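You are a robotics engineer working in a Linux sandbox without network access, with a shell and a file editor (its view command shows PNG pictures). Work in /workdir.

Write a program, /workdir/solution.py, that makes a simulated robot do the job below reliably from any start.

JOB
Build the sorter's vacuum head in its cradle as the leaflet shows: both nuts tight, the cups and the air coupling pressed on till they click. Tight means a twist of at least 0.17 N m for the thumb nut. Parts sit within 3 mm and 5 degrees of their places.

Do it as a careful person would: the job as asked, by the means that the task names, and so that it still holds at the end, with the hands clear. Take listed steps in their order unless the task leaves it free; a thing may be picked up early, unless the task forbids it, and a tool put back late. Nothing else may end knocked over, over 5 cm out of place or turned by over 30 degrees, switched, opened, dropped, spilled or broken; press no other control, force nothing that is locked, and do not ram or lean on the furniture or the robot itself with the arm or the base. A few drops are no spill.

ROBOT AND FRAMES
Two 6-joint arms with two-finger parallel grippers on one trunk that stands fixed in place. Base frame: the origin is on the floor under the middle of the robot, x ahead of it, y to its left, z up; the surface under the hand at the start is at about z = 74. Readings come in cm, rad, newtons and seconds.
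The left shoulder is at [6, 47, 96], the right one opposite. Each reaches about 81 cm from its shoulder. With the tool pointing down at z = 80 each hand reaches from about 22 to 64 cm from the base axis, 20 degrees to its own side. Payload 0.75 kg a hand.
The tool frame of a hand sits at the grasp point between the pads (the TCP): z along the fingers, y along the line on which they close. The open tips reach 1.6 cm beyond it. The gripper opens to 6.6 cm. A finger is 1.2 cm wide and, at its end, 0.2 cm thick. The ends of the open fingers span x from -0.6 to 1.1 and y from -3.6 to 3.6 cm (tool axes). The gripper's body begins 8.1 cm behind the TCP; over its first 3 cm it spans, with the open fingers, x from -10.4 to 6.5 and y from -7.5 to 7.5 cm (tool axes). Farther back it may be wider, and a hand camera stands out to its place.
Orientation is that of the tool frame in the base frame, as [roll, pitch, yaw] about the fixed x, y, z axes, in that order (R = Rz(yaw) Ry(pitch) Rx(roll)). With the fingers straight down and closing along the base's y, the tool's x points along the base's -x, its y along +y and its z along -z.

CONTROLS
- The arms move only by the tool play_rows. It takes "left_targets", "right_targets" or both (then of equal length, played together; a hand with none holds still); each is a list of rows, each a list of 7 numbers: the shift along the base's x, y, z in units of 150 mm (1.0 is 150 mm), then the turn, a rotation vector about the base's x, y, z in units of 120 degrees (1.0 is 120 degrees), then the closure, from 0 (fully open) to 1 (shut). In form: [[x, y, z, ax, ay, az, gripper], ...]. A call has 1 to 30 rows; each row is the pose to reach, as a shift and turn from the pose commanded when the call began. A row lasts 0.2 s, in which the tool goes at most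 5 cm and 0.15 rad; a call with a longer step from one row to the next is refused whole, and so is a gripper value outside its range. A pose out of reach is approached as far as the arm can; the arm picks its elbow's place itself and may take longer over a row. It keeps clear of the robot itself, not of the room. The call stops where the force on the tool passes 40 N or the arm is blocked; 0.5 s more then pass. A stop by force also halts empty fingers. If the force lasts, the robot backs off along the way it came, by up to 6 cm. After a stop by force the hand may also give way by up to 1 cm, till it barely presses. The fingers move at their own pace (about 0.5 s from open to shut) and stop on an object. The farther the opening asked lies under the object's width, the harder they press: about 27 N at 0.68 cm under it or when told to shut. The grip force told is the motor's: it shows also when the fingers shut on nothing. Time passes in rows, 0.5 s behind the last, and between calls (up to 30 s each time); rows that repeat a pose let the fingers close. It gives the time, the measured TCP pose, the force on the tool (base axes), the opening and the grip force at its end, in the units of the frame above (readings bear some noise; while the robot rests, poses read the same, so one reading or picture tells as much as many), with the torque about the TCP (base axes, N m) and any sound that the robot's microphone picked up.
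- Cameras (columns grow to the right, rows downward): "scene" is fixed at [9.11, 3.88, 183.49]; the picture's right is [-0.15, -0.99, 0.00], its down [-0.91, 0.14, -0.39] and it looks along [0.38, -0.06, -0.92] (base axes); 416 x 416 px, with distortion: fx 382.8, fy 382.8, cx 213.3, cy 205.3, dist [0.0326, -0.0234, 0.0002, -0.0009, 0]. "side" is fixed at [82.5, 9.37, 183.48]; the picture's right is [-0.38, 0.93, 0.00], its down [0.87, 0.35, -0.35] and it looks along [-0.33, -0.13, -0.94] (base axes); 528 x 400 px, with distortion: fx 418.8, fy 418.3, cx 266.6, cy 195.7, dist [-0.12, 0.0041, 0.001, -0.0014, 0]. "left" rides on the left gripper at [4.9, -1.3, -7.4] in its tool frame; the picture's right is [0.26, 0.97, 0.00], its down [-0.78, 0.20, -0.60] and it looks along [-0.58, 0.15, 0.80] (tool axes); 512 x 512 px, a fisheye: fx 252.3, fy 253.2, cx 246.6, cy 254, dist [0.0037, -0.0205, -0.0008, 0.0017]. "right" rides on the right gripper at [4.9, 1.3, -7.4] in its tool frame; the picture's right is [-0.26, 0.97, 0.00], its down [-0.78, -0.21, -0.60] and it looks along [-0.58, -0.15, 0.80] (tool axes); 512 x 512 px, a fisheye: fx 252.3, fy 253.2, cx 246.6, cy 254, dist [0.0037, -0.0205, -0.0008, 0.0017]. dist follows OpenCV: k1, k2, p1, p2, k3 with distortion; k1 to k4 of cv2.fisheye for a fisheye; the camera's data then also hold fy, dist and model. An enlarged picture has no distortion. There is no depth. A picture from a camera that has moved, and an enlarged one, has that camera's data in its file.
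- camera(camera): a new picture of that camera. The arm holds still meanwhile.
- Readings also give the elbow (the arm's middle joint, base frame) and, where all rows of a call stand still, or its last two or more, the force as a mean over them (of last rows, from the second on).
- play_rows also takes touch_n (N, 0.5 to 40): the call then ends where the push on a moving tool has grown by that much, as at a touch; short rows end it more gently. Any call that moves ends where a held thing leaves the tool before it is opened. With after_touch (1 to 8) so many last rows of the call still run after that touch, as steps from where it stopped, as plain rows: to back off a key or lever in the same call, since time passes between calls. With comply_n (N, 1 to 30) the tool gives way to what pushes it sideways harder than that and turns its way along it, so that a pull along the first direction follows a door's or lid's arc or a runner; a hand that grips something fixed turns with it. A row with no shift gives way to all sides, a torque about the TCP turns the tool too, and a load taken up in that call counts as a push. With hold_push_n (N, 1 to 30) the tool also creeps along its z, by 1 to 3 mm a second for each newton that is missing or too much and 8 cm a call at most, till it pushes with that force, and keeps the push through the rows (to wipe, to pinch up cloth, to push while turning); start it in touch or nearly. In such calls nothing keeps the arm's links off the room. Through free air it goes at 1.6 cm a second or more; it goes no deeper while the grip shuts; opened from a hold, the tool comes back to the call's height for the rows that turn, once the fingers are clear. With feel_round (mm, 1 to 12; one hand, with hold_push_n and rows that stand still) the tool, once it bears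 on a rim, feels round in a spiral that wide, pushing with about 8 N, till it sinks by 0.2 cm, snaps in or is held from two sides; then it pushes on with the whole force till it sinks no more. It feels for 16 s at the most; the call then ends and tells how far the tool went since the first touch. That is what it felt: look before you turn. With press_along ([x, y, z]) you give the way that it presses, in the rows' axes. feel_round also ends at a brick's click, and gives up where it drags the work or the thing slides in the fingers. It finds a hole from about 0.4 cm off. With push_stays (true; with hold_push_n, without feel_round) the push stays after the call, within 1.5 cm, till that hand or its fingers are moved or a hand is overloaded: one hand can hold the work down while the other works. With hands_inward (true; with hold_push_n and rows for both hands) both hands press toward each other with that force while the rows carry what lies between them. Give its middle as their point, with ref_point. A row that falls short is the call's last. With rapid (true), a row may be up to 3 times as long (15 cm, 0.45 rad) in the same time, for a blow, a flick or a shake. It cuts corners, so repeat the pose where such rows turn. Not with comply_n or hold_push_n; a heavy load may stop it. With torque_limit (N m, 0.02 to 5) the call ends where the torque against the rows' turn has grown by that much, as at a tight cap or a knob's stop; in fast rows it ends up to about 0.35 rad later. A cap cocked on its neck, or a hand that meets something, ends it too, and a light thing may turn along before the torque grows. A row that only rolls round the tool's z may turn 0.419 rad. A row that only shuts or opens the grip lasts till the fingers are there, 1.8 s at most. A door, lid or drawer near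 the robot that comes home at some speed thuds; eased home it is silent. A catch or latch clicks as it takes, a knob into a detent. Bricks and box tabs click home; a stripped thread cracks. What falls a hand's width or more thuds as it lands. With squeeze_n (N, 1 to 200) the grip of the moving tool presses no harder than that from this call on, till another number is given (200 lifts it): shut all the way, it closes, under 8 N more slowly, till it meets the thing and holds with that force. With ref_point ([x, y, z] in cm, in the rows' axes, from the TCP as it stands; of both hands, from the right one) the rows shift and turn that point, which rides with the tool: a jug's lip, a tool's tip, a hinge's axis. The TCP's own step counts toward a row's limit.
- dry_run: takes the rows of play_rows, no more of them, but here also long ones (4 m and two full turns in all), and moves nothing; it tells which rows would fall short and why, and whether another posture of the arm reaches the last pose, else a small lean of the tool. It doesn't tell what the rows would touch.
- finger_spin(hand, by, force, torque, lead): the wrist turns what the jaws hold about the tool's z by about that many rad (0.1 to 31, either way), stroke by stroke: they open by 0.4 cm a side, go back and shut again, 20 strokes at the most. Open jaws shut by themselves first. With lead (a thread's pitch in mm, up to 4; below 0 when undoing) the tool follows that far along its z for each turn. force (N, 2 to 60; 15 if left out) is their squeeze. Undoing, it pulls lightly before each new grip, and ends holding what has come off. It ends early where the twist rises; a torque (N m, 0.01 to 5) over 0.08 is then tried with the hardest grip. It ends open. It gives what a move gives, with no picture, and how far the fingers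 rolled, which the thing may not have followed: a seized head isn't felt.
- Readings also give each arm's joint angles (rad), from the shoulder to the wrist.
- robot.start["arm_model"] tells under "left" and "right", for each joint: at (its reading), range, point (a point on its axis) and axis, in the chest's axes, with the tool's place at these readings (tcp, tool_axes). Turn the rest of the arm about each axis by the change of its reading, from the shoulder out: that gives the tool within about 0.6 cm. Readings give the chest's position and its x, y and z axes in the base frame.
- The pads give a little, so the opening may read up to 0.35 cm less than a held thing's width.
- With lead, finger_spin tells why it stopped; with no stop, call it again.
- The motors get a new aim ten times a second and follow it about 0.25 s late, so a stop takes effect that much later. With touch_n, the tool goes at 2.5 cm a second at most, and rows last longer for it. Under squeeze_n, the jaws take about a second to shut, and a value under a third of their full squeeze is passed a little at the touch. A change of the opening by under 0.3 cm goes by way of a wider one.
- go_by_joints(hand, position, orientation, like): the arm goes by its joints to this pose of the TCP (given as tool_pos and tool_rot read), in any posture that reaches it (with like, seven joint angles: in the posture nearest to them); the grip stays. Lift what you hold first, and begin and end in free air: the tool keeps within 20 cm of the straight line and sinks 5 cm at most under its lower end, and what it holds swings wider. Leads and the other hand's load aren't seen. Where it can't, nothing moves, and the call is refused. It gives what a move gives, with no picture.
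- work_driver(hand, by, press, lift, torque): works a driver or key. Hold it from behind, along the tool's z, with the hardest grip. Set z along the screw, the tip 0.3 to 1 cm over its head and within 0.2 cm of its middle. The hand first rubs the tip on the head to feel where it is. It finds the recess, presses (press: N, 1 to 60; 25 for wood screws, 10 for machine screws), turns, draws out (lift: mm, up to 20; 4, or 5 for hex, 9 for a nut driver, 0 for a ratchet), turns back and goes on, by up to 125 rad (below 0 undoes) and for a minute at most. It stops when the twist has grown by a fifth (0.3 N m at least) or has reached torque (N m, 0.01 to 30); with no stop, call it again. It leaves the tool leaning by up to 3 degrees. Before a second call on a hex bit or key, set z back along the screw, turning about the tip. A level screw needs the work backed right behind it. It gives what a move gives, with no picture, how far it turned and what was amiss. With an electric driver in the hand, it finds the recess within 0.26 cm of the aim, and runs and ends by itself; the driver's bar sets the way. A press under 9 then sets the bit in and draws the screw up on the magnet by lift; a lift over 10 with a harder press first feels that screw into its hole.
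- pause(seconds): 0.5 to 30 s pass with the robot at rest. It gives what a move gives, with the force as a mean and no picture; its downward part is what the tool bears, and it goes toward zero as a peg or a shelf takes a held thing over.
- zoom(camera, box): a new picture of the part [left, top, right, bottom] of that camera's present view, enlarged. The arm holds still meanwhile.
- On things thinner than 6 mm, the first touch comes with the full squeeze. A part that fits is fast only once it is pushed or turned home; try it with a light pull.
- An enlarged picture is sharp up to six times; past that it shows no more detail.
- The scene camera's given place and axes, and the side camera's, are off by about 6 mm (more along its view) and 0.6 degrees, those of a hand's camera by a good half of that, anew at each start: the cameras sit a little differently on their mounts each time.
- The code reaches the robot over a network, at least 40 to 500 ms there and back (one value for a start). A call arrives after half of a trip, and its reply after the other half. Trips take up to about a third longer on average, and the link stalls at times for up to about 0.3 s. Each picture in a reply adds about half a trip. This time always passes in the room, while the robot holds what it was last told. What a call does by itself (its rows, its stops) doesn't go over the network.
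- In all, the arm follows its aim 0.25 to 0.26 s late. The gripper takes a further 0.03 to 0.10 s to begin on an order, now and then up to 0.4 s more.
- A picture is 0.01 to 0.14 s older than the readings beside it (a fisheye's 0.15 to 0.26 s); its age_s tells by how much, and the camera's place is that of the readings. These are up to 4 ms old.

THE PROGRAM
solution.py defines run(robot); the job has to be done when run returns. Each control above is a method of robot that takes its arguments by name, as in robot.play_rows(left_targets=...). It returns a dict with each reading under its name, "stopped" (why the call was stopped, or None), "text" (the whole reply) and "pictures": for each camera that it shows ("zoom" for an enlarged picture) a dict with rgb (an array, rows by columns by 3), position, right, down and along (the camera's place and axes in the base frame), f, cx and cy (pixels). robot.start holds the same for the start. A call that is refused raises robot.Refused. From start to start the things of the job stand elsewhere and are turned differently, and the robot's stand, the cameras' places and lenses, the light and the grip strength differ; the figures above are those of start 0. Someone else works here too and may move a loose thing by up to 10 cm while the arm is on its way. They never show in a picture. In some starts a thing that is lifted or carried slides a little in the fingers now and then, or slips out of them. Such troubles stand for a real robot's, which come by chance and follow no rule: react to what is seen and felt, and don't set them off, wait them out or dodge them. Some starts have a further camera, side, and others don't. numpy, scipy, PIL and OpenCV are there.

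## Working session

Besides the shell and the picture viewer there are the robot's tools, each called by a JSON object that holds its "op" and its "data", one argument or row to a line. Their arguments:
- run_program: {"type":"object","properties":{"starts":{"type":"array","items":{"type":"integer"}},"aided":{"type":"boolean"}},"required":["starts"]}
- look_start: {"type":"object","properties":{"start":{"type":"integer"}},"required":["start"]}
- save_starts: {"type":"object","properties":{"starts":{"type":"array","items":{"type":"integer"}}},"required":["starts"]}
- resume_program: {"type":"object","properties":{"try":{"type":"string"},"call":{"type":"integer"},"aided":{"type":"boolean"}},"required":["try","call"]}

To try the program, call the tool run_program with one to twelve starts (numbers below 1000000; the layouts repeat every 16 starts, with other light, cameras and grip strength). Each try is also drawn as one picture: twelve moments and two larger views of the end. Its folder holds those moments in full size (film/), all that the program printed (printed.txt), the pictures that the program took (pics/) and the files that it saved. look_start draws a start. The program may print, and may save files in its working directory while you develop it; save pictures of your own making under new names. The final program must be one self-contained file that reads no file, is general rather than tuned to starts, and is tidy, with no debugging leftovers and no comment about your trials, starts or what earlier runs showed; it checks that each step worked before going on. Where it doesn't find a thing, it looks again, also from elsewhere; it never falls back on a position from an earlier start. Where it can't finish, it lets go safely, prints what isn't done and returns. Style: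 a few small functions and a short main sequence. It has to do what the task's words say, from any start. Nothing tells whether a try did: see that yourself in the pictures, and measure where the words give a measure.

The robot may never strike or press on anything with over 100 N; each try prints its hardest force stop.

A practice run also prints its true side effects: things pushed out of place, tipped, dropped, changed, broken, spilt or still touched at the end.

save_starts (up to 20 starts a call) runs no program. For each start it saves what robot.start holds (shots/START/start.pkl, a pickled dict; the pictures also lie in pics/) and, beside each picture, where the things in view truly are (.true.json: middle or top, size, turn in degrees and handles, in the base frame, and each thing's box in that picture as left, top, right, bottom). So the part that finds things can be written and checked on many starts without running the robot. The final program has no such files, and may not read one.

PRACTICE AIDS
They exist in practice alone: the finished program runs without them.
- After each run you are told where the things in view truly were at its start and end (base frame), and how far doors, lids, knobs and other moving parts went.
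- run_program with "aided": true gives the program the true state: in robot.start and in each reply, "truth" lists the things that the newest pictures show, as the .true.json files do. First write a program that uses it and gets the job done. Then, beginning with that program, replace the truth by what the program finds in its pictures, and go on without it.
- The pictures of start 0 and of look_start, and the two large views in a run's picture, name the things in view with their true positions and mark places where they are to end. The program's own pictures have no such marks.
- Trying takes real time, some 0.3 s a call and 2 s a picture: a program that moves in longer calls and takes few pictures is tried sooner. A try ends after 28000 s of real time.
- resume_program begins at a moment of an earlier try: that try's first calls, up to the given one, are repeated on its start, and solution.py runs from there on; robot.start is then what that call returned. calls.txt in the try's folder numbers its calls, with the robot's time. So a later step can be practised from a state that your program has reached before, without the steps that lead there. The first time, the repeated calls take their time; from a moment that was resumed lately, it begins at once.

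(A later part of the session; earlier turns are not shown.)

```bash
cd /workdir && for s in 0 1 2 3 4 5 6 7 8 63; do echo "== $s"; grep -E "MISS|pressed|straightened|heard|lifted|trying|line_up|seated" runs/051_start$s/log.txt | awk '/MISS/{p=1} p' | grep -vE "stem" | cut -c1-170 | head -70; done | head -330
```

```text
== 0
  97  170 MISS coupling [0.21 0.17 0.  ]
 102  184 line_up 0.88 [-0.18 0.04 -0.08 | 1.1 -0.3 -0.0] seat [-1.41 -0.58 4.57 | 1.3 -0.3 -0.0]
 105  193 heard snap
 106  194 pressed r [0.28 -0.03 -0.11 | 0.1 -1.1 0.2] F [-9  1 -3] w 1.66 went: [-0.06, -0.08, -1.04] / heard: snap / stopped in row 3 (right): SANK
 112  198 seated coupling 0.71 [-0.04 -0.12 -0.12 | -2.0 0.7 -0.0]
 125  227 line_up 0.87 [-0.08 -0.02 -0.09 | -1.3 0.1 -0.0] seat [-1.21 -1.23 4.65 | -1.5 0.0 0.2]
 129  234 pressed r [0.18 -0.06 0.07 | 0.5 -0.9 0.4] F [5 1 0] w 0.68 
 149  270 line_up 0.80 [-0.07 0.02 -0.24 | -1.7 1.2 0.0] seat [-1.37 -0.98 4.73 | -1.6 1.1 0.1]
 153  278 pressed r [0.21 -0.02 -0.07 | 0.0 -1.4 0.2] F [-6  0  2] w 0.68 
 169  304 MISS cup [ 0.38 -0.33  0.  ]
 173  313 line_up 0.76 [-0.32 -0.23 -0.12 | 0.2 1.3 0.0] seat [-1.45 0.88 4.59 | 0.2 0.9 0.0]
 176  320 heard snap
 177  321 pressed l [0.65 -0.07 -0.20 | 0.1 -1.6 -0.3] F [-8  0  0] w 2.49 went: [0.33, -0.25, -0.14] / heard: snap / stopped in row 3 (left): SANK
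 183  326 seated cup 0.84 [-0.01 0.03 0.03 | 0.1 0.0 0.0]
 193  349 MISS cup [0.42 0.33 0.  ]
 198  361 line_up 0.83 [-0.37 -0.00 -0.17 | 0.0 -0.1 0.0] seat [-1.94 -0.98 4.13 | 0.0 0.5 0.2]
 202  375 pressed r [0.41 -0.11 -0.32 | -0.1 -2.4 0.1] F [ 6  0 -1] w 2.42 went: [-0.08, -0.33, -1.29] / stopped in row 3 (right): SANK
 204  375 line_up 0.84 [-0.26 0.06 0.38 | 0.4 10.6 -0.1] seat [0.13 -0.06 0.05 | 0.2 8.3 0.1]
 205  379 heard snap
 205  379 straightened r [0.13 -0.06 0.05 | -0.0 -0.0 0.1] F [16  1 -3] w 2.42 heard: snap
 211  385 seated cup 0.91 [0.02 0.01 -0.01 | -0.0 -0.0 0.0]
== 1
  79  169 MISS coupling [0.18 0.16 0.  ]
  84  186 line_up 0.90 [-0.12 -0.03 0.17 | 0.8 0.9 0.0] seat [1.02 1.24 4.93 | 0.7 1.1 0.0]
  87  197 heard snap
  88  198 pressed r [0.27 -0.07 -0.06 | -0.5 -1.8 0.4] F [ 1  0 -3] w 1.64 went: [-0.08, -0.11, -1.11] / heard: snap / stopped in row 3 (right): SANK
  94  204 seated coupling 0.90 [-0.01 -0.01 -0.08 | -0.0 0.2 -0.0]
 108  243 line_up 0.92 [-0.02 0.08 -0.04 | -0.6 -0.0 0.0] seat [-1.37 -0.76 5.08 | -0.6 -0.3 -0.2]
 112  252 pressed r [0.18 0.07 0.06 | -0.0 -0.9 -0.1] F [4 0 0] w 0.65 
 132  292 line_up 0.97 [0.19 0.10 -0.16 | -0.4 -0.5 0.0] seat [-1.14 -0.58 4.73 | -0.2 -0.2 0.4]
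 136  301 pressed r [0.32 0.01 0.04 | 0.1 -1.1 -0.5] F [-5 -1 -2] w 0.68 
 152  333 MISS cup [0.39 0.39 0.  ]
 156  344 line_up 0.74 [-0.10 0.02 0.09 | -0.3 -0.2 0.1] seat [-1.49 -0.86 4.62 | -0.5 -0.3 0.1]
 160  359 pressed r [1.44 0.06 -0.03 | 0.1 -3.7 -0.5] F [14 -1 -1] w 2.6 went: [0.26, 0.54, -1.28] / stopped in row 3 (right): SANK
 162  359 line_up 0.82 [-1.61 0.06 1.00 | 2.3 43.2 -0.3] seat [-0.23 0.00 0.87 | 2.2 39.4 -0.9]
 163  364 lifted r [-0.27 -0.01 4.63 | -1.4 39.6 -1.0] F [ 3  0 -5] w 2.6 
 163  364 !! the cup has turned in the fingers; trying again
 178  403 seated cup 0.07 [-0.14 0.17 0.99 | -2.1 -0.6 0.0]
 212  465 line_up 0.80 [-0.40 0.14 -0.22 | 0.5 1.0 0.0] seat [-1.56 1.02 4.41 | 0.3 0.0 -0.6]
 215  473 heard snap
 216  474 pressed l [0.49 0.04 -0.22 | -0.5 -1.9 0.1] F [-12   1  -1] w 2.57 went: [0.35, -0.2, -0.13] / heard: snap / stopped in row 3 (left): SANK
 222  480 seated cup 0.87 [0.03 -0.03 0.05 | 0.2 0.1 0.0]
 232  506 MISS cup [0.43 0.34 0.  ]
 236  517 line_up 0.76 [-0.12 0.10 -0.05 | -1.2 0.5 0.0] seat [-1.80 -0.55 4.03 | -1.3 0.8 0.1]
 240  532 pressed r [1.36 0.09 -0.46 | 1.2 -2.1 -0.3] F [6 0 0] w 2.42 went: [0.34, 0.5, -1.45] / stopped in row 3 (right): SANK
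 242  532 line_up 0.72 [-1.48 -0.02 1.36 | 1.9 45.6 0.1] seat [-0.17 0.02 0.84 | 3.1 43.4 0.4]
 243  536 lifted r [-0.29 0.12 4.07 | 2.2 43.4 0.6] F [ 2  0 -4] w 2.42 
 243  536 !! the cup has turned in the fingers; trying again
 257  572 seated cup 0.09 [-0.02 0.03 1.57 | -1.4 -0.9 0.0]
 289  627 line_up 0.73 [-0.27 0.23 -0.26 | 1.4 1.5 -0.2] seat [-1.65 -0.85 4.71 | 1.5 0.8 -0.3]
 292  637 heard snap
 293  638 pressed r [0.48 0.06 -0.32 | -0.2 -1.5 -0.2] F [-6 -1 -2] w 2.57 went: [0.38, 0.37, -0.16] / heard: snap / stopped in row 3 (right): SANK
 299  644 seated cup 0.82 [0.00 0.00 0.03 | 0.2 0.0 0.0]
== 2
  79  135 MISS coupling [0.24 0.2  0.  ]
  84  148 line_up 0.87 [0.02 0.11 0.18 | -1.9 -0.3 -0.0] seat [-1.29 -0.83 4.88 | -2.0 -0.6 0.1]
  87  155 heard snap
  88  155 pressed r [0.25 -0.02 -0.04 | -0.8 0.2 0.1] F [-1  0 -3] w 1.66 went: [0.05, 0.06, -0.08] / heard: snap / stopped in row 3 (right): SANK
  94  160 seated coupling 0.89 [0.00 -0.03 -0.08 | -0.4 0.1 0.0]
 107  187 line_up 0.96 [0.32 0.20 -0.10 | -0.4 -0.0 -0.0] seat [-1.00 -0.93 4.49 | -0.9 0.1 0.3]
 111  194 pressed r [0.30 0.04 0.02 | 0.2 -0.9 0.0] F [-6  0  0] w 0.68 
 131  228 line_up 0.95 [0.15 0.19 -0.37 | 0.3 1.2 0.0] seat [-0.84 -0.71 5.06 | 0.5 1.0 0.4]
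 135  235 pressed r [0.13 0.00 -0.08 | 0.1 -0.5 0.7] F [-7  0 -1] w 0.68 
 151  259 MISS cup [ 0.39 -0.35  0.  ]
 155  268 line_up 0.84 [-0.39 -0.16 -0.36 | -0.3 1.2 0.0] seat [-1.83 1.59 4.04 | -0.1 1.4 0.6]
 159  290 pressed l [1.49 -0.02 1.11 | 0.3 -3.0 0.4] F [-13   0   0] w 2.47 went: [0.23, -0.09, -0.35]
 161  290 line_up 0.60 [-0.56 0.05 0.24 | 0.1 12.9 0.1] seat [0.91 -0.01 1.32 | 0.3 9.9 0.5]
 162  294 lifted l [0.90 -0.07 3.37 | 0.1 10.6 0.7] F [ 3  0 -4] w 2.47 
 165  295 line_up 0.74 [-0.08 -0.07 0.29 | 0.1 2.1 -0.0] seat [-0.82 0.80 4.86 | 0.2 1.5 -0.2]
 168  303 heard snap
 169  304 pressed l [0.51 0.04 0.01 | -0.1 -1.9 -0.1] F [-2  1 -2] w 2.44 went: [0.44, -0.12, -0.11] / heard: snap / stopped in row 3 (left): SANK
 175  308 seated cup 0.87 [-0.01 0.01 0.01 | 0.2 -0.1 0.0]
 185  328 MISS cup [0.45 0.35 0.  ]
 190  338 line_up 0.87 [-0.05 0.02 0.10 | -2.2 0.8 0.0] seat [-1.95 -0.71 3.78 | -2.2 2.0 0.3]
 194  349 pressed r [0.71 -0.10 -0.18 | -0.9 -1.0 0.1] F [-4  1 -3] w 2.57 went: [0.07, 0.25, -1.3] / stopped in row 3 (right): SANK
 196  349 line_up 0.90 [-0.59 0.08 0.24 | 1.1 13.8 1.1] seat [0.11 -0.04 0.05 | 0.2 12.8 1.1]
 197  352 straightened r [0.11 -0.04 0.05 | 0.0 -0.0 1.1] F [19  0 -3] w 2.57 
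 198  354 heard snap
 199  355 pressed r [0.45 0.00 -0.45 | 0.0 -1.1 1.1] F [ 0  0 -3] w 2.55 went: [0.11, 0.11, -0.06] / heard: snap / stopped in row 3 (right): SANK
 205  359 seated cup 0.93 [0.00 0.02 -0.02 | -0.1 0.2 0.0]
== 3
  80  135 MISS coupling [0.16 0.13 0.  ]
  85  148 line_up 0.83 [0.16 0.03 -0.03 | 0.5 -0.6 -0.0] seat [-1.12 -1.16 5.05 | 0.2 -1.1 -0.1]
  88  154 heard snap
  89  155 pressed r [0.17 -0.05 -0.02 | -0.1 -0.2 -0.0] F [-17  -1  -2] w 1.65 went: [0.06, 0.01, -0.09] / heard: snap / stopped in row 3 (right): SANK
  95  159 seated coupling 0.93 [-0.01 -0.02 -0.08 | -0.5 0.1 -0.0]
 108  188 line_up 0.91 [0.44 0.06 -0.23 | -1.0 -1.5 0.0] seat [-0.60 -1.40 4.79 | -1.1 -1.6 0.2]
 112  195 pressed r [0.35 -0.03 0.13 | 0.0 -0.8 0.0] F [-8 -1 -1] w 0.67 
 132  228 line_up 0.96 [0.14 0.07 -0.27 | 0.9 0.8 -0.0] seat [-1.26 -0.53 4.87 | 0.7 1.0 0.6]
 136  235 pressed r [0.22 -0.05 -0.02 | -0.6 -0.9 0.3] F [8 0 1] w 0.67 
 152  259 MISS cup [ 0.3  -0.26  0.  ]
 156  267 line_up 0.84 [-0.27 -0.11 0.09 | -0.7 0.3 -0.0] seat [-1.90 1.37 4.58 | -0.5 0.2 0.0]
 159  274 heard snap
 160  275 pressed l [0.69 -0.00 0.04 | -0.1 -1.7 0.0] F [-17   0  -1] w 2.41 went: [0.34, -0.19, -0.14] / heard: snap / stopped in row 3 (left): SANK
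 166  280 seated cup 0.93 [-0.01 0.01 0.04 | -0.2 -0.1 0.0]
 176  302 MISS cup [0.42 0.33 0.  ]
 181  313 line_up 0.83 [0.04 0.13 -0.20 | 0.2 0.6 -0.0] seat [-1.72 -0.63 4.01 | 0.2 1.1 -0.2]
 185  335 pressed r [1.04 0.15 0.98 | 0.2 -1.5 0.1] F [-9 -1  1] w 2.49 went: [-0.04, 0.04, -0.17]
 187  335 line_up 0.89 [-0.28 -0.09 0.30 | -0.3 8.3 -0.0] seat [0.76 0.01 1.26 | -0.2 6.8 0.1]
 188  336 lifted r [0.72 0.21 3.48 | -0.2 7.0 0.3] F [ 2 -1 -5] w 2.49 
 191  338 line_up 0.76 [0.04 0.08 0.03 | -0.2 0.4 0.0] seat [-0.87 -0.88 4.12 | 0.1 0.0 0.0]
 194  344 heard snap
 195  344 pressed r [0.43 0.05 -0.01 | -0.6 -2.5 0.1] F [-2 -1 -1] w 2.46 went: [0.27, 0.37, -0.13] / heard: snap / stopped in row 3 (right): SANK
 201  348 seated cup 0.89 [0.02 0.02 0.01 | -0.1 0.1 0.0]
== 4
  79  147 MISS coupling [0.16 0.14 0.  ]
  84  160 line_up 0.88 [0.22 0.03 0.03 | -0.4 -1.5 0.0] seat [-1.04 -0.84 4.71 | -0.8 -1.6 0.2]
  87  168 heard snap
  88  169 pressed r [0.28 -0.01 -0.14 | -0.1 -1.1 -0.3] F [-12  -1  -1] w 1.65 went: [0.03, 0.0, -1.01] / heard: snap / stopped in row 3 (right): SANK
  94  173 seated coupling 0.93 [-0.01 -0.02 -0.08 | -0.4 0.1 -0.0]
 107  202 line_up 0.97 [0.26 0.05 -0.02 | 0.1 -0.7 0.0] seat [-0.88 -0.97 5.05 | 0.1 -0.9 0.4]
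 111  210 pressed r [0.16 -0.03 0.03 | 0.2 -0.9 -0.3] F [ 4  1 -1] w 0.66 
 131  246 line_up 0.97 [0.32 0.06 -0.22 | -0.2 -1.3 0.0] seat [-0.98 -0.61 4.70 | -0.1 -1.5 0.5]
 135  253 pressed r [0.08 0.00 -0.04 | 0.0 -0.5 -0.0] F [-6 -1 -1] w 0.66 
 151  281 MISS cup [ 0.45 -0.39  0.  ]
 155  289 line_up 0.76 [-0.14 -0.07 0.15 | -0.5 1.5 0.0] seat [-1.94 1.19 3.89 | -0.9 2.3 0.2]
 159  312 pressed l [0.61 -0.07 1.45 | 0.3 -1.8 -1.3] F [-11   0   0] w 2.42 went: [-0.19, 0.15, -0.08]
 161  312 line_up 0.73 [-0.15 -0.02 0.15 | -0.2 3.3 0.1] seat [0.46 -0.10 1.59 | 0.1 1.5 -1.2]
 162  316 lifted l [0.38 -0.08 3.74 | -0.1 2.0 -1.2] F [ 3  0 -4] w 2.42 
 165  317 line_up 0.72 [-0.05 -0.08 0.01 | -0.4 0.4 0.1] seat [-1.18 0.78 4.33 | -0.2 0.4 -0.3]
 168  326 heard snap
 169  327 pressed l [0.21 -0.10 0.04 | -0.1 -1.9 -0.4] F [ 5  0 -1] w 2.42 went: [0.14, -0.22, -1.2] / heard: snap / stopped in row 3 (left): SANK
 175  332 seated cup 0.87 [-0.00 -0.02 0.06 | -0.2 0.1 0.0]
 185  353 MISS cup [0.36 0.29 0.  ]
 189  362 line_up 0.89 [-0.04 -0.03 0.01 | -1.6 0.5 -0.0] seat [-1.96 -1.50 4.02 | -1.5 1.3 -0.2]
 192  385 heard snap
 193  386 pressed r [0.48 0.10 -0.18 | -0.4 -2.3 0.9] F [-7 -2  1] w 2.48 went: [0.06, -0.1, -1.24] / heard: snap / stopped in row 3 (right): SANK
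 199  390 seated cup 0.94 [0.01 -0.00 0.02 | -0.1 0.1 0.0]
== 5
 178  300 MISS coupling [0.16 0.14 0.  ]
 183  314 line_up 0.75 [-0.16 0.11 -0.13 | 0.2 -1.3 -0.0] seat [-1.58 -0.59 4.06 | -0.2 -0.5 0.8]
 186  323 heard snap
 187  324 pressed r [0.27 0.10 -0.09 | 0.1 -2.1 -0.2] F [-12   0  -2] w 1.63 went: [-0.1, -0.1, -1.05] / heard: snap / stopped in row 3 (right): SANK
 193  329 seated coupling 0.71 [-0.10 -0.19 -0.13 | -3.2 1.8 -0.0]
 208  361 line_up 0.97 [0.04 -0.00 -0.14 | -1.2 6.9 -0.0] seat [-1.16 -0.99 4.84 | -1.1 6.9 -0.0]
 211  362 line_up 0.90 [-0.07 0.02 0.06 | -0.3 0.1 -0.0] seat [-1.37 -0.86 5.34 | -0.7 1.5 0.2]
 215  369 pressed r [0.07 0.05 0.08 | -0.2 0.6 0.2] F [-5 -1  1] w 0.64 
 237  405 line_up 0.95 [0.31 0.06 -0.44 | 0.9 1.4 -0.0] seat [-1.08 -0.73 4.39 | 1.3 1.5 0.5]
 241  412 pressed r [0.22 0.04 0.02 | 0.2 -1.1 -0.2] F [10  0  0] w 0.67 
 257  435 MISS cup [ 0.33 -0.28  0.  ]
 261  444 line_up 0.78 [-0.29 -0.14 -0.10 | -2.0 0.1 0.0] seat [-2.02 1.10 3.45 | -1.8 1.3 0.1]
 264  450 heard snap
 265  451 pressed l [0.76 0.10 -0.00 | 0.1 -1.6 -0.2] F [-14   0  -2] w 2.37 went: [0.39, -0.2, -0.1] / heard: snap / stopped in row 3 (left): SANK
 271  455 seated cup 0.94 [0.00 0.03 0.00 | 0.2 -0.1 0.0]
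 275  466 !! the cup is not where it was; trying again
 280  482 seated cup 0.07 [-0.04 0.21 1.50 | 1.1 -0.1 0.0]
 308  510 MISS cup [0.33 0.26 0.  ]
 312  520 line_up 0.76 [-0.17 0.02 -0.01 | -0.7 -0.7 0.0] seat [-2.03 -0.93 4.10 | -0.6 0.1 0.0]
 316  541 pressed r [1.14 0.03 1.21 | -0.0 -1.9 -0.9] F [-4  1  0] w 2.34 went: [0.23, 0.19, -0.04]
 318  541 line_up 0.94 [0.04 -0.02 0.20 | -0.2 0.6 -0.0] seat [1.17 -0.03 1.41 | -0.3 -1.3 -0.9]
 319  543 lifted r [1.08 0.03 3.54 | -0.2 -0.6 -0.9] F [ 1  0 -5] w 2.34 
 322  544 line_up 0.80 [0.11 -0.02 0.13 | -0.3 0.8 0.0] seat [-0.98 -1.07 4.41 | -0.4 0.3 -0.1]
 325  551 heard snap
 326  552 pressed r [0.64 0.04 0.02 | -0.2 -2.6 0.0] F [-10   0  -3] w 2.34 went: [0.26, 0.36, -0.12] / heard: snap / stopped in row 3 (right): SANK
 332  557 seated cup 0.87 [0.01 0.04 -0.02 | 0.3 0.2 0.0]
== 6
 114  218 MISS coupling [0.19 0.16 0.  ]
 118  230 line_up 0.90 [0.15 -0.15 0.16 | -0.5 0.0 -0.0] seat [-1.66 -0.50 4.79 | -0.3 0.0 -0.2]
 121  241 heard snap
 122  242 pressed r [0.35 -0.02 -0.00 | -0.2 -1.3 1.6] F [-5  0  0] w 1.65 went: [-0.15, -0.01, -1.13] / heard: snap / stopped in row 3 (right): SANK
 128  246 seated coupling 0.88 [-0.02 -0.03 -0.10 | -0.7 0.3 -0.0]
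 141  278 line_up 0.93 [0.02 -0.00 0.01 | -0.4 0.4 -0.0] seat [-1.39 -0.58 5.25 | -0.3 0.2 0.1]
 145  285 pressed r [0.23 0.03 0.13 | 0.2 -0.8 -0.3] F [-9  1 -2] w 0.6 
 165  321 line_up 0.89 [0.24 -0.03 -0.24 | 0.5 -2.0 -0.0] seat [-1.19 -0.91 4.56 | 0.4 -1.7 0.1]
 169  328 pressed r [0.22 -0.03 0.00 | 0.1 -0.9 -0.1] F [-5 -1 -1] w 0.66 
 185  357 MISS cup [0.32 0.31 0.  ]
 189  368 line_up 0.76 [-0.25 -0.44 0.47 | -11.2 -0.5 -0.0] seat [-1.71 -1.40 5.45 | -11.0 -1.2 -0.5]
 192  371 line_up 0.78 [-0.19 -0.01 -0.12 | -0.2 0.3 -0.0] seat [-1.11 -1.16 4.88 | -0.3 -0.3 -0.2]
 196  380 pressed r [1.20 0.13 0.41 | 0.2 -3.3 -0.7] F [-2  1 -1] w 2.67 went: [0.19, 0.42, -1.06] / stopped in row 3 (right): SANK
 198  380 line_up 0.84 [-1.38 -0.03 0.60 | 1.4 38.0 3.4] seat [-0.20 -0.01 0.93 | 1.4 34.7 2.7]
 199  385 lifted r [-0.11 -0.00 4.38 | -2.2 34.3 2.8] F [ 0  0 -4] w 2.67 
 199  385 !! the cup has turned in the fingers; trying again
 213  419 seated cup 0.12 [-0.33 -0.41 0.20 | 1.9 -0.7 -0.0]
 245  464 line_up 0.83 [-0.21 0.01 0.15 | 0.5 1.7 -0.0] seat [-1.92 -1.04 4.58 | 0.8 1.8 -0.3]
 248  471 heard snap
 249  472 pressed r [0.55 0.03 0.20 | 0.0 -3.0 -0.5] F [6 0 0] w 2.67 went: [0.01, 0.28, -1.19] / heard: snap / stopped in row 3 (right): SANK
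 255  477 seated cup 0.90 [-0.01 -0.01 0.03 | -0.3 0.1 -0.0]
 264  496 MISS cup [0.33 0.26 0.  ]
 269  505 line_up 0.84 [-0.24 0.03 -0.09 | -0.2 -0.4 0.0] seat [-1.96 -1.09 4.17 | -0.1 0.1 -0.2]
 273  522 pressed r [0.60 0.01 -0.30 | -0.1 -2.3 0.0] F [-1  0 -1] w 2.46 went: [0.09, 0.02, -1.37] / stopped in row 3 (right): SANK
 275  522 line_up 0.80 [-0.42 -0.07 0.43 | -0.8 11.9 0.2] seat [0.16 -0.08 0.11 | -1.0 9.6 0.2]
 276  526 straightened r [0.16 -0.08 0.11 | -0.0 0.0 0.2] F [17  1 -3] w 2.46 
 277  528 heard snap
 278  529 pressed r [0.52 -0.04 -0.13 | 0.0 -1.1 0.1] F [-5  1 -2] w 2.46 went: [0.12, 0.15, -0.06] / heard: snap / stopped in row 3 (right): SANK
 284  533 seated cup 0.94 [-0.03 -0.01 0.05 | -0.2 -0.2 0.0]
== 7
  99  189 MISS coupling [0.19 0.16 0.  ]
 104  204 line_up 0.80 [0.21 -0.12 -0.05 | -0.2 -0.5 -0.0] seat [-1.04 -1.15 4.75 | -0.5 -0.7 0.1]
 107  214 heard snap
 108  215 pressed r [0.27 -0.03 -0.14 | 0.1 -1.7 0.1] F [-5 -1 -1] w 1.64 went: [-0.02, -0.01, -1.02] / heard: snap / stopped in row 3 (right): SANK
 114  220 seated coupling 0.90 [-0.01 -0.02 -0.09 | -0.5 0.3 0.0]
 127  251 line_up 0.96 [-0.16 -0.11 0.05 | -0.3 0.6 -0.0] seat [-1.34 -1.17 4.93 | -0.3 0.4 0.0]
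 131  259 pressed r [0.29 -0.02 1.62 | -0.1 -0.9 0.2] F [-2  0  0] w 0.68 
 132  260 lifted r [0.28 -0.09 4.88 | -0.3 -0.9 -0.2] F [ 2  0 -4] w 0.68 
 135  261 line_up 0.93 [-0.27 0.00 0.01 | -0.6 3.2 -0.0] seat [-1.43 -1.20 5.16 | -0.5 2.8 -0.3]
 139  271 pressed r [0.11 -0.03 0.04 | -0.2 -1.5 0.2] F [ 7  0 -2] w 0.68 went: [-0.05, -0.14, -1.73] / stopped in row 3 (right): SANK
 159  309 line_up 0.95 [0.16 -0.03 -0.10 | -0.0 0.0 0.0] seat [-1.23 -0.85 4.82 | 0.1 0.2 0.5]
 163  317 pressed r [0.25 0.00 0.05 | 0.0 -1.0 -0.3] F [-3  0  1] w 0.68 
 179  344 MISS cup [0.42 0.41 0.  ]
 183  352 line_up 0.84 [-0.19 -0.14 0.07 | -0.0 0.9 -0.0] seat [-1.57 -0.82 4.39 | 0.1 1.3 0.8]
 187  374 pressed r [1.59 0.17 0.00 | 0.5 -3.4 -0.3] F [11  0 -2] w 2.46 went: [0.52, 0.69, -1.28] / stopped in row 3 (right): SANK
 189  374 line_up 0.76 [-1.51 -0.15 0.81 | -2.8 36.1 0.5] seat [0.02 0.13 0.71 | -2.0 32.7 0.4]
 190  379 lifted r [0.07 0.08 4.53 | 0.3 32.6 -0.2] F [ 3  0 -5] w 2.44 
 190  379 !! the cup has turned in the fingers; trying again
 204  414 seated cup 0.10 [-0.16 0.07 0.88 | -0.6 1.2 -0.0]
 238  465 line_up 0.76 [-0.15 -0.47 -0.19 | -7.2 0.9 0.0] seat [-1.46 -1.48 4.62 | -7.2 0.7 -0.1]
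 241  467 line_up 0.79 [-0.07 -0.05 0.02 | -0.9 -0.4 0.0] seat [-1.32 -1.32 5.08 | -1.1 -0.5 -0.1]
 244  474 heard snap
 245  475 pressed r [0.35 -0.02 0.03 | 0.1 -1.9 -0.2] F [ 3  1 -2] w 2.67 went: [0.3, 0.38, -0.12] / heard: snap / stopped in row 3 (right): SANK
 251  481 seated cup 0.89 [0.04 0.03 -0.00 | -0.2 0.1 0.0]
 260  502 MISS cup [0.41 0.32 0.  ]
 264  511 line_up 0.85 [-0.08 -0.04 0.15 | -0.1 0.2 0.0] seat [-1.59 -0.84 4.31 | -0.2 0.7 -0.1]
 268  521 pressed r [0.89 0.01 0.66 | -0.3 -1.6 0.1] F [-8  0 -1] w 2.44 went: [0.24, 0.15, -0.5] / stopped in row 3 (right): SANK
 270  521 line_up 0.86 [-0.89 -0.02 0.41 | 0.7 22.1 -0.1] seat [-0.01 -0.04 1.04 | 0.3 20.6 -0.0]
 271  523 lifted r [0.04 -0.13 4.18 | -0.5 20.2 -0.2] F [ 2  0 -4] w 2.44 
 274  525 line_up 0.57 [-0.12 0.03 -0.00 | 0.0 0.2 -0.1] seat [-1.47 -0.96 4.68 | -0.1 -0.1 -0.1]
 277  533 heard snap
 278  534 pressed r [0.46 0.07 -0.05 | -0.1 -2.2 0.1] F [2 0 0] w 2.43 went: [0.27, 0.32, -0.12] / heard: snap / stopped in row 3 (right): SANK
 284  539 seated cup 0.87 [0.03 0.03 -0.00 | -0.3 0.2 0.0]
== 8
  79  162 MISS coupling [0.21 0.17 0.  ]
  84  176 line_up 0.87 [0.09 -0.00 0.09 | -0.8 -0.6 -0.0] seat [-1.05 -1.02 4.91 | -0.3 -1.4 -0.2]
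  87  193 heard snap
  88  194 pressed r [0.32 -0.05 -0.05 | -0.1 -2.2 0.1] F [-4  0 -2] w 1.65 went: [-0.26, -0.23, -1.21] / heard: snap / stopped in row 3 (right): SANK
  94  201 seated coupling 0.88 [-0.01 -0.02 -0.07 | -0.2 0.2 -0.0]
 107  233 line_up 0.98 [0.06 0.05 -0.11 | -0.7 0.3 -0.0] seat [-1.21 -1.16 4.69 | -0.7 0.4 -0.2]
 111  242 pressed r [0.24 -0.02 0.05 | 0.1 -1.0 0.3] F [-3  0  0] w 0.68 
 131  282 line_up 0.97 [-0.05 0.04 -0.34 | -0.2 -0.3 0.0] seat [-1.38 -0.85 4.93 | 0.2 -0.7 0.3]
 135  291 pressed r [0.17 0.01 -0.12 | -0.1 -0.7 0.1] F [-10   1  -1] w 0.68 
 151  322 MISS cup [ 0.4  -0.35  0.  ]
 155  331 line_up 0.86 [0.00 -0.12 0.23 | 1.0 -1.6 -0.0] seat [-1.41 1.28 4.44 | 1.4 -1.5 0.4]
 158  354 heard snap
 159  355 pressed l [0.77 -0.11 -0.06 | 0.1 -1.9 1.2] F [-12   0  -2] w 2.5 went: [0.2, 0.03, -1.33] / heard: snap / stopped in row 3 (left): SANK
 165  361 seated cup 0.94 [0.01 0.02 0.04 | 0.3 -0.0 0.0]
 175  384 MISS cup [0.45 0.36 0.  ]
 180  393 line_up 0.87 [-0.22 -0.00 -0.07 | -1.2 0.7 -0.0] seat [-1.94 -1.13 4.17 | -1.3 1.1 0.1]
 184  417 pressed r [1.05 0.53 0.99 | 0.1 -2.1 0.3] F [ 0 -1  2] w 2.44 went: [0.2, 0.28, -0.01]
 186  417 line_up 0.83 [0.02 -0.03 0.22 | -0.1 0.8 -0.0] seat [1.08 0.46 1.21 | -0.0 -1.3 0.3]
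 187  420 lifted r [1.01 0.84 4.02 | 0.3 -1.1 0.6] F [ 2  0 -5] w 2.44 
 190  422 line_up 0.88 [-0.03 0.03 -0.02 | 0.0 -0.2 0.0] seat [-1.30 -0.59 4.23 | 0.4 -0.5 0.3]
 193  430 heard snap
 194  431 pressed r [0.19 0.06 -0.01 | -0.3 -0.9 -0.1] F [-2  0 -2] w 2.44 went: [0.29, 0.21, -0.11] / heard: snap / stopped in row 3 (right): SANK
 200  436 seated cup 0.92 [0.02 0.01 -0.00 | 0.0 0.1 0.0]
== 63
  95  187 MISS coupling [0.16 0.14 0.  ]
 100  200 line_up 0.85 [0.07 -0.09 0.08 | -0.3 -1.1 -0.0] seat [-1.21 -0.83 4.97 | 0.1 -1.6 -0.2]
 103  210 heard snap
 104  211 pressed r [0.37 -0.02 -0.07 | -0.0 -1.6 0.1] F [-3  1 -2] w 1.65 went: [-0.04, 0.03, -1.02] / heard: snap / stopped in row 3 (right): SANK
 110  216 seated coupling 0.89 [-0.02 -0.03 -0.08 | -0.5 0.4 -0.0]
 123  247 line_up 0.92 [-0.17 0.00 -0.07 | 0.0 0.2 0.0] seat [-1.34 -0.80 5.04 | -0.2 0.1 0.6]
 127  255 pressed r [0.15 0.05 -0.07 | 0.3 -0.9 -0.1] F [7 0 0] w 0.68 
 147  293 line_up 0.85 [0.27 -0.09 -0.23 | -1.6 -0.7 0.0] seat [-1.34 -0.63 4.54 | -1.4 -0.2 0.5]
 151  301 pressed r [0.27 -0.01 0.15 | 0.0 -0.3 0.1] F [-10   0  -3] w 0.68 
 167  330 MISS cup [ 0.32 -0.28  0.  ]
 171  338 line_up 0.81 [-0.19 -0.26 -0.03 | -0.1 0.8 0.0] seat [-1.43 1.14 4.12 | -0.3 1.0 0.2]
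 174  346 heard snap
 175  347 pressed l [0.70 -0.08 -0.11 | 0.6 -1.7 -0.1] F [-13   1   2] w 2.52 went: [0.12, -0.24, -1.15] / heard: snap / stopped in row 3 (left): SANK
 181  352 seated cup 0.94 [0.01 -0.00 0.04 | 0.1 -0.1 0.0]
 191  374 MISS cup [0.31 0.25 0.  ]
 196  388 line_up 0.88 [0.27 0.07 -0.36 | 1.7 -0.9 0.0] seat [2.13 0.63 4.24 | 1.9 -1.7 -0.4]
 200  412 pressed r [0.39 0.50 0.85 | 0.5 -2.1 -1.2] F [4 0 0] w 2.42 went: [-0.2, -0.18, -0.12]
 202  412 line_up 0.82 [0.12 -0.06 0.45 | -2.8 -6.0 -0.0] seat [-0.41 -0.38 1.30 | -2.6 -3.9 -1.2]
 203  414 lifted r [0.35 0.58 3.75 | 1.2 4.3 -1.3] F [ 2 -1 -5] w 2.42 
 206  416 line_up 0.80 [0.09 -0.02 -0.05 | -0.1 -0.2 0.0] seat [1.68 0.58 4.23 | -0.2 0.2 0.3]
 209  423 heard snap
 210  424 pressed r [0.32 0.14 -0.07 | 0.4 -1.6 -0.3] F [5 0 1] w 2.4 went: [0.14, 0.4, -0.13] / heard: snap / stopped in row 3 (right): SANK
 216  429 seated cup 0.92 [0.05 0.04 -0.00 | -0.2 -0.2 0.0]
```

```bash
cd /workdir && cat arm.py
```

```text
# ---------------------------------------------------------------- the arms

SAG, FRICTION = np.array([[0, 22, 9, 0, 1, 0], [2, 17, 7, 3, 4, 2]]) / 1000
WRIST_STIFFNESS = 10.4


class Trouble(Exception):
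    """A step did not work."""


def reachable(hand, pose, offsets=0.0, spare=0.0):
    """Whether the joints keep clear of their limits and of the wrist's dead point."""
    q = ik(hand, pose) - offsets
    return q[1] < 1.2 - spare and q[2] > 0.42 and abs(q[3]) < 2.0 and 0.25 < q[4] < 2.1 and abs(q[5]) < 2.9


def spaced(poses, stride, swing):
    """Thin a dense path out to rows that start and end gently."""
    steps = [max(norm(g[:3]) / stride, norm(g[3:]) / swing) for g in map(gap, poses, poses[1:])]
    way = np.r_[0, np.cumsum(steps)]
    count = int(way[-1]) + 2
    pace = np.minimum(np.minimum(np.arange(count) + 1, count - np.arange(count)) / 2, 1)
    picks = np.searchsorted(way, way[-1] * np.cumsum(pace) / pace.sum() - 1e-9)
    return [poses[i] for i in np.minimum(picks, len(steps))]


def line(start, goal, count=100):
    x = gap(start, goal)
    return [nudged(start, t * x) for t in np.linspace(0, 1, count + 1)]


def subdivided(commands):
    """The commands after the first, with more put in wherever a step is longer than a row may be."""
    for here, there in zip(commands, commands[1:]):
        step = gap(here, there)
        swing = 0.41 if norm(step[:5]) < 1e-4 else 0.14
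        yield from line(here, there, int(max(norm(step[:3]) / 4.5, norm(step[3:]) / swing)) + 1)[1:]


def row(start, goal, closure):
    shift, swing = (goal - start)[:3, 3], rotvec(goal[:3, :3] @ start[:3, :3].T)
    return np.r_[shift / 15, swing / np.radians(120), closure].tolist()


class Arm:
    """An arm and its camera. Poses are true ones: the readings corrected by the joints' offsets.

    cargo: the part in the fingers; held: its frame in the tool's; clicked: whether a click was heard in its moves."""

    def __init__(self, robot, hand):
        self.robot, self.hand, self.reading = robot, hand, robot.start
        self.offsets, self.load, self.closure = np.zeros(6), np.zeros(6), 0.0
        self.cargo = self.held = None
        self.camera, self.clicked = Camera(robot, hand), False
        self.mount = self.told_mount = inv(tool(hand, robot.start)) @ self.camera.lens.pose
        self.relax()

    @property
    def angles(self):
        return ik(self.hand, tool(self.hand, self.reading)) + self.offsets

    @property
    def pose(self):
        return fk(self.hand, self.angles)

    @property
    def width(self):
        return self.reading[self.hand + '_width']

    @property
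    def twist(self):
        """The torque of the last joint, from how far it lags behind its command."""
        return WRIST_STIFFNESS * (ik(self.hand, self.command) + self.offsets - self.angles)[5]

    def reaches(self, pose, spare=0.0):
        return reachable(self.hand, pose, self.offsets, spare)

    def order(self, pose):
        """The command that brings the soft joints to rest at a pose, allowing for weight and friction."""
        q = ik(self.hand, pose)
        moving = ((q - self.turning) * self.ways > 0) | (np.abs(q - self.turning) > 0.004)
        self.ways[moving], self.turning[moving] = np.sign(q - self.turning)[moving], q[moving]
        reach = norm((pose[:3, 3] - shoulder(self.hand))[:2]) / 60
        lag = (SAG - FRICTION * self.ways) * [1, reach, 1, 1, 1, 1] + self.load
        self.goal = pose
        return fk(self.hand, q - self.offsets - lag)

    def relax(self):
        """Command the pose that the arm is in: it stops pressing, and later rows start from a known command."""
        self.ways, self.turning = np.zeros(6), self.angles
        self.command = command = self.order(self.pose)
        try:
            self.reading = self.robot.go_by_joints(
                hand=self.hand, position=command[:3, 3].tolist(), like=self.reading[self.hand + '_joint angles'],
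                orientation=Rotation.from_matrix(command[:3, :3]).as_euler('xyz').tolist())
            self.listen()
        except self.robot.Refused:
            note('relax refused')  #D
            self.command = tool(self.hand, self.reading)

    def listen(self):
        self.clicked |= any(sound in str(self.reading.get('heard')) for sound in ('snap', 'click'))

    def play(self, poses, **options):
        """Pass through poses, one a row; gives the reason if it was stopped."""
        path = list(subdivided([self.command, *map(self.order, poses)]))
        for commands in (path[first:first + 25] for first in range(0, len(path), 25)):
            here, self.command = self.command, commands[-1]
            rows = [row(here, command, self.closure) for command in commands]
            try:
                self.reading = reply = self.robot.play_rows(**{self.hand + '_targets': rows}, **options)
            except self.robot.Refused as refusal:
                self.relax()
                raise Trouble(f'a move of the {self.hand} arm was refused: {refusal}')
            self.listen()
            self.last = reply  #D
            stopped = reply['stopped'] or 'out of reach' in reply['text'] and 'out of reach'
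            if stopped or 'hold_push_n' in options:
                self.relax()
                break
        return stopped

    def follow(self, path, stride):
        stopped = self.play(spaced(path, stride, 0.1))
        if stopped:
            raise Trouble(f'the {self.hand} arm did not get there: {stopped}')

    def slide(self, goal, stride=2.0):
        """Move along a straight line."""
        self.follow(line(self.goal, goal), stride)

    def swing(self, *postures):
        """Move by the joints."""
        starts = (ik(self.hand, self.goal), *postures)
        self.follow([fk(self.hand, q) for a, b in zip(starts, postures) for q in np.linspace(a, b, 200)], 2.6)

    def lower(self, goal):
        """Come down to a pose, taking out the joints' lag on the way."""
        way = (self.goal - goal)[:3, 3]
        self.slide(frame(way * min(1.2 / norm(way), 0.5)) @ goal)
        self.weigh()
        self.slide(goal, stride=1.0)

    def roll(self, angle, step=0.4, **options):
        """Turn the last joint alone."""
        count = int(abs(angle) / step) + 1
        return self.play([self.goal @ frame(R=rz(a)) for a in np.linspace(0, angle, count + 1)], **options)

    def travel(self, goal, things, margin=2.5):
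        """Go to a pose, no higher and no further drawn in than the things in the way ask for."""
        points = np.array([*hand_points(self.width), *(carry(self.held, self.cargo.points) if self.cargo else ())])
        start, end = ik(self.hand, self.goal), ik(self.hand, goal)

        def room(q):
            P = carry(fk(self.hand, q), points)
            return min(clearance(P, things), P[:, 2].min() - TABLE)

        def drawn(q, up, back):
            return np.r_[ik(self.hand, frame(rz(q[0]) @ [-back, 0, up]) @ fk(self.hand, q))[:3], q[3:]]

        margin, ways = min(margin, room(start) - 0.3, room(end) - 0.3), []
        for detour in ((0, 0), (3, 0.5), (3, 5), (6, 1.5), (6, 10), (10, 4), (10, 15), (20, 12)):
            stops = [start, drawn(start, *detour), drawn(end, *detour), end]
            least = min(room(q) for a, b, n in zip(stops, stops[1:], (5, 18, 5)) for q in np.linspace(a, b, n))
            ways.append((min(least, margin) - 0.01 * sum(detour), stops))
            if least > margin:
                break
        self.swing(*max(ways, key=lambda way: way[0])[1][1:])

    def park(self, things):
        home = fk(self.hand, [0.3 * SIDE[self.hand], -0.7, 2.15, 0, 1.6, 0])
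        if norm(gap(self.goal, home)) > 2:
            self.travel(home, things, margin=6)

    def weigh(self, share=1.0):
        """In free air, take what the joints are off by as due to the load."""
        self.load = np.clip(self.load + share * (self.angles - ik(self.hand, self.goal)), -0.08, 0.08)

    def grip(self, width, **options):
        self.closure = float(np.clip(1 - width / 6.6, 0, 1))
        return self.play([self.goal], **options)

    def look(self, points=None, margin=25):
        """A picture from the hand, enlarged round the given points."""
        self.camera.lens.pose = self.pose @ self.mount
        view = self.camera.look(points, margin)
        view.angles = ik(self.hand, view.pose @ inv(self.told_mount))
        view.pose = fk(self.hand, view.angles + self.offsets) @ self.mount
        view.screens = [(whole_fingers(self.width), view.pose @ inv(self.mount))]
        return view


def find_mount(arm):
    """Where the camera really sits on the hand, from the outline of the fingers."""
    view = arm.look(carry(arm.pose, [(0.3, y, 1) for y in (-3.6, 3.6)]))
    view.screens = []
    arm.mount = inv(locate([view], fingers(arm.width), arm.pose, [0.4] * 3 + [0.005] * 3, reach=0.9).pose) @ view.pose


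def edge_score(view, rows, pose):
    uv, normal = in_picture(view, pose, rows)
    drop = view.colours((uv - 5 * normal)[None])[0] - view.colours((uv + 5 * normal)[None])[0]
    return np.sum(np.clip(np.sum(drop * rows[:, 9:12], axis=1), -30, 60) * view.shows(uv))


def sight_cradle(arm, cradle):
    """Measure the cradle from the hand, which may still be turned some degrees from where it is read."""
    view = arm.look()
    rows = visible_edges(view, CRADLE, cradle, 0.8)
    turns = itertools.product(np.arange(-0.15, 0.16, 0.03), repeat=3)
    guesses = [view.pose @ frame(R=turn(t)) @ inv(view.pose) @ cradle for t in turns]
    guesses.sort(key=lambda guess: -edge_score(view, rows, guess))
    fixes = [locate([view], CRADLE, guess, [3] * 3 + [0.1] * 3, reach=1.8, step=0.4) for guess in guesses[:5]]
    pose, share, information = max(fixes, key=lambda fix: fix.share)
    weight = np.linalg.cholesky(inv(inv(information) + np.diag(np.repeat([0.05, 0.002], 3) ** 2))).T
    return (arm, view.angles, inv(view.pose) @ pose, weight), share


def fit_offsets(arms, sightings, cradle):
    """Set the joints' offsets that explain all sightings of the cradle, and give its place."""
    spread = np.r_[np.tile([0.03, 0.02, 0.03, 0.06, 0.03, 0.06], 2), 2, 2, 0.03]

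    def errors_and_place(x):
        for arm, offsets in zip(arms, x[:12].reshape(2, 6)):
            arm.offsets = offsets.copy()
        place = nudged(cradle, np.r_[x[12:14], 0, 0, 0, x[14]])
        errors = [weight @ gap(seen, inv(fk(arm.hand, q + arm.offsets) @ arm.mount) @ place)
                  for arm, q, seen, weight in sightings]
        return np.concatenate([*errors, x / spread]), place

    best = least_squares(lambda x: errors_and_place(x)[0], np.zeros(15), x_scale=spread, loss='soft_l1', f_scale=2)
    return errors_and_place(best.x)[1]


def aimed(arm, target, distance, turned, tilt, roll):
    """The tool pose that points at a target from a distance."""
    side = SIDE[arm.hand]
    R = lean(heading(arm.hand, target) + turned * side, tilt, roll * side)
    return frame(target - distance * R[:, 2], R)


def calibrate(arms, cradle):
    """Find what each arm's readings are off by, looking at the cradle from several postures."""
    sightings = []
    for arm in arms:
        for posture in ((20, 0, 40, 0), (13, 35, 38, 0), (13, -35, 38, 0), (13, 20, 32, 160)):
            arm.travel(aimed(arm, carry(cradle, (0, 1, 0)), *posture), [], margin=12)
            sighting, share = sight_cradle(arm, cradle)
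            note('sight', arm.hand, '%.2f' % share)  #D
            if share > 0.75:
                sightings.append(sighting)
        arm.park([])
        if sum(sighting[0] is arm for sighting in sightings) < 2:
            raise Trouble(f'the {arm.hand} hand does not see the cradle well')
    return fit_offsets(arms, sightings, cradle)
```

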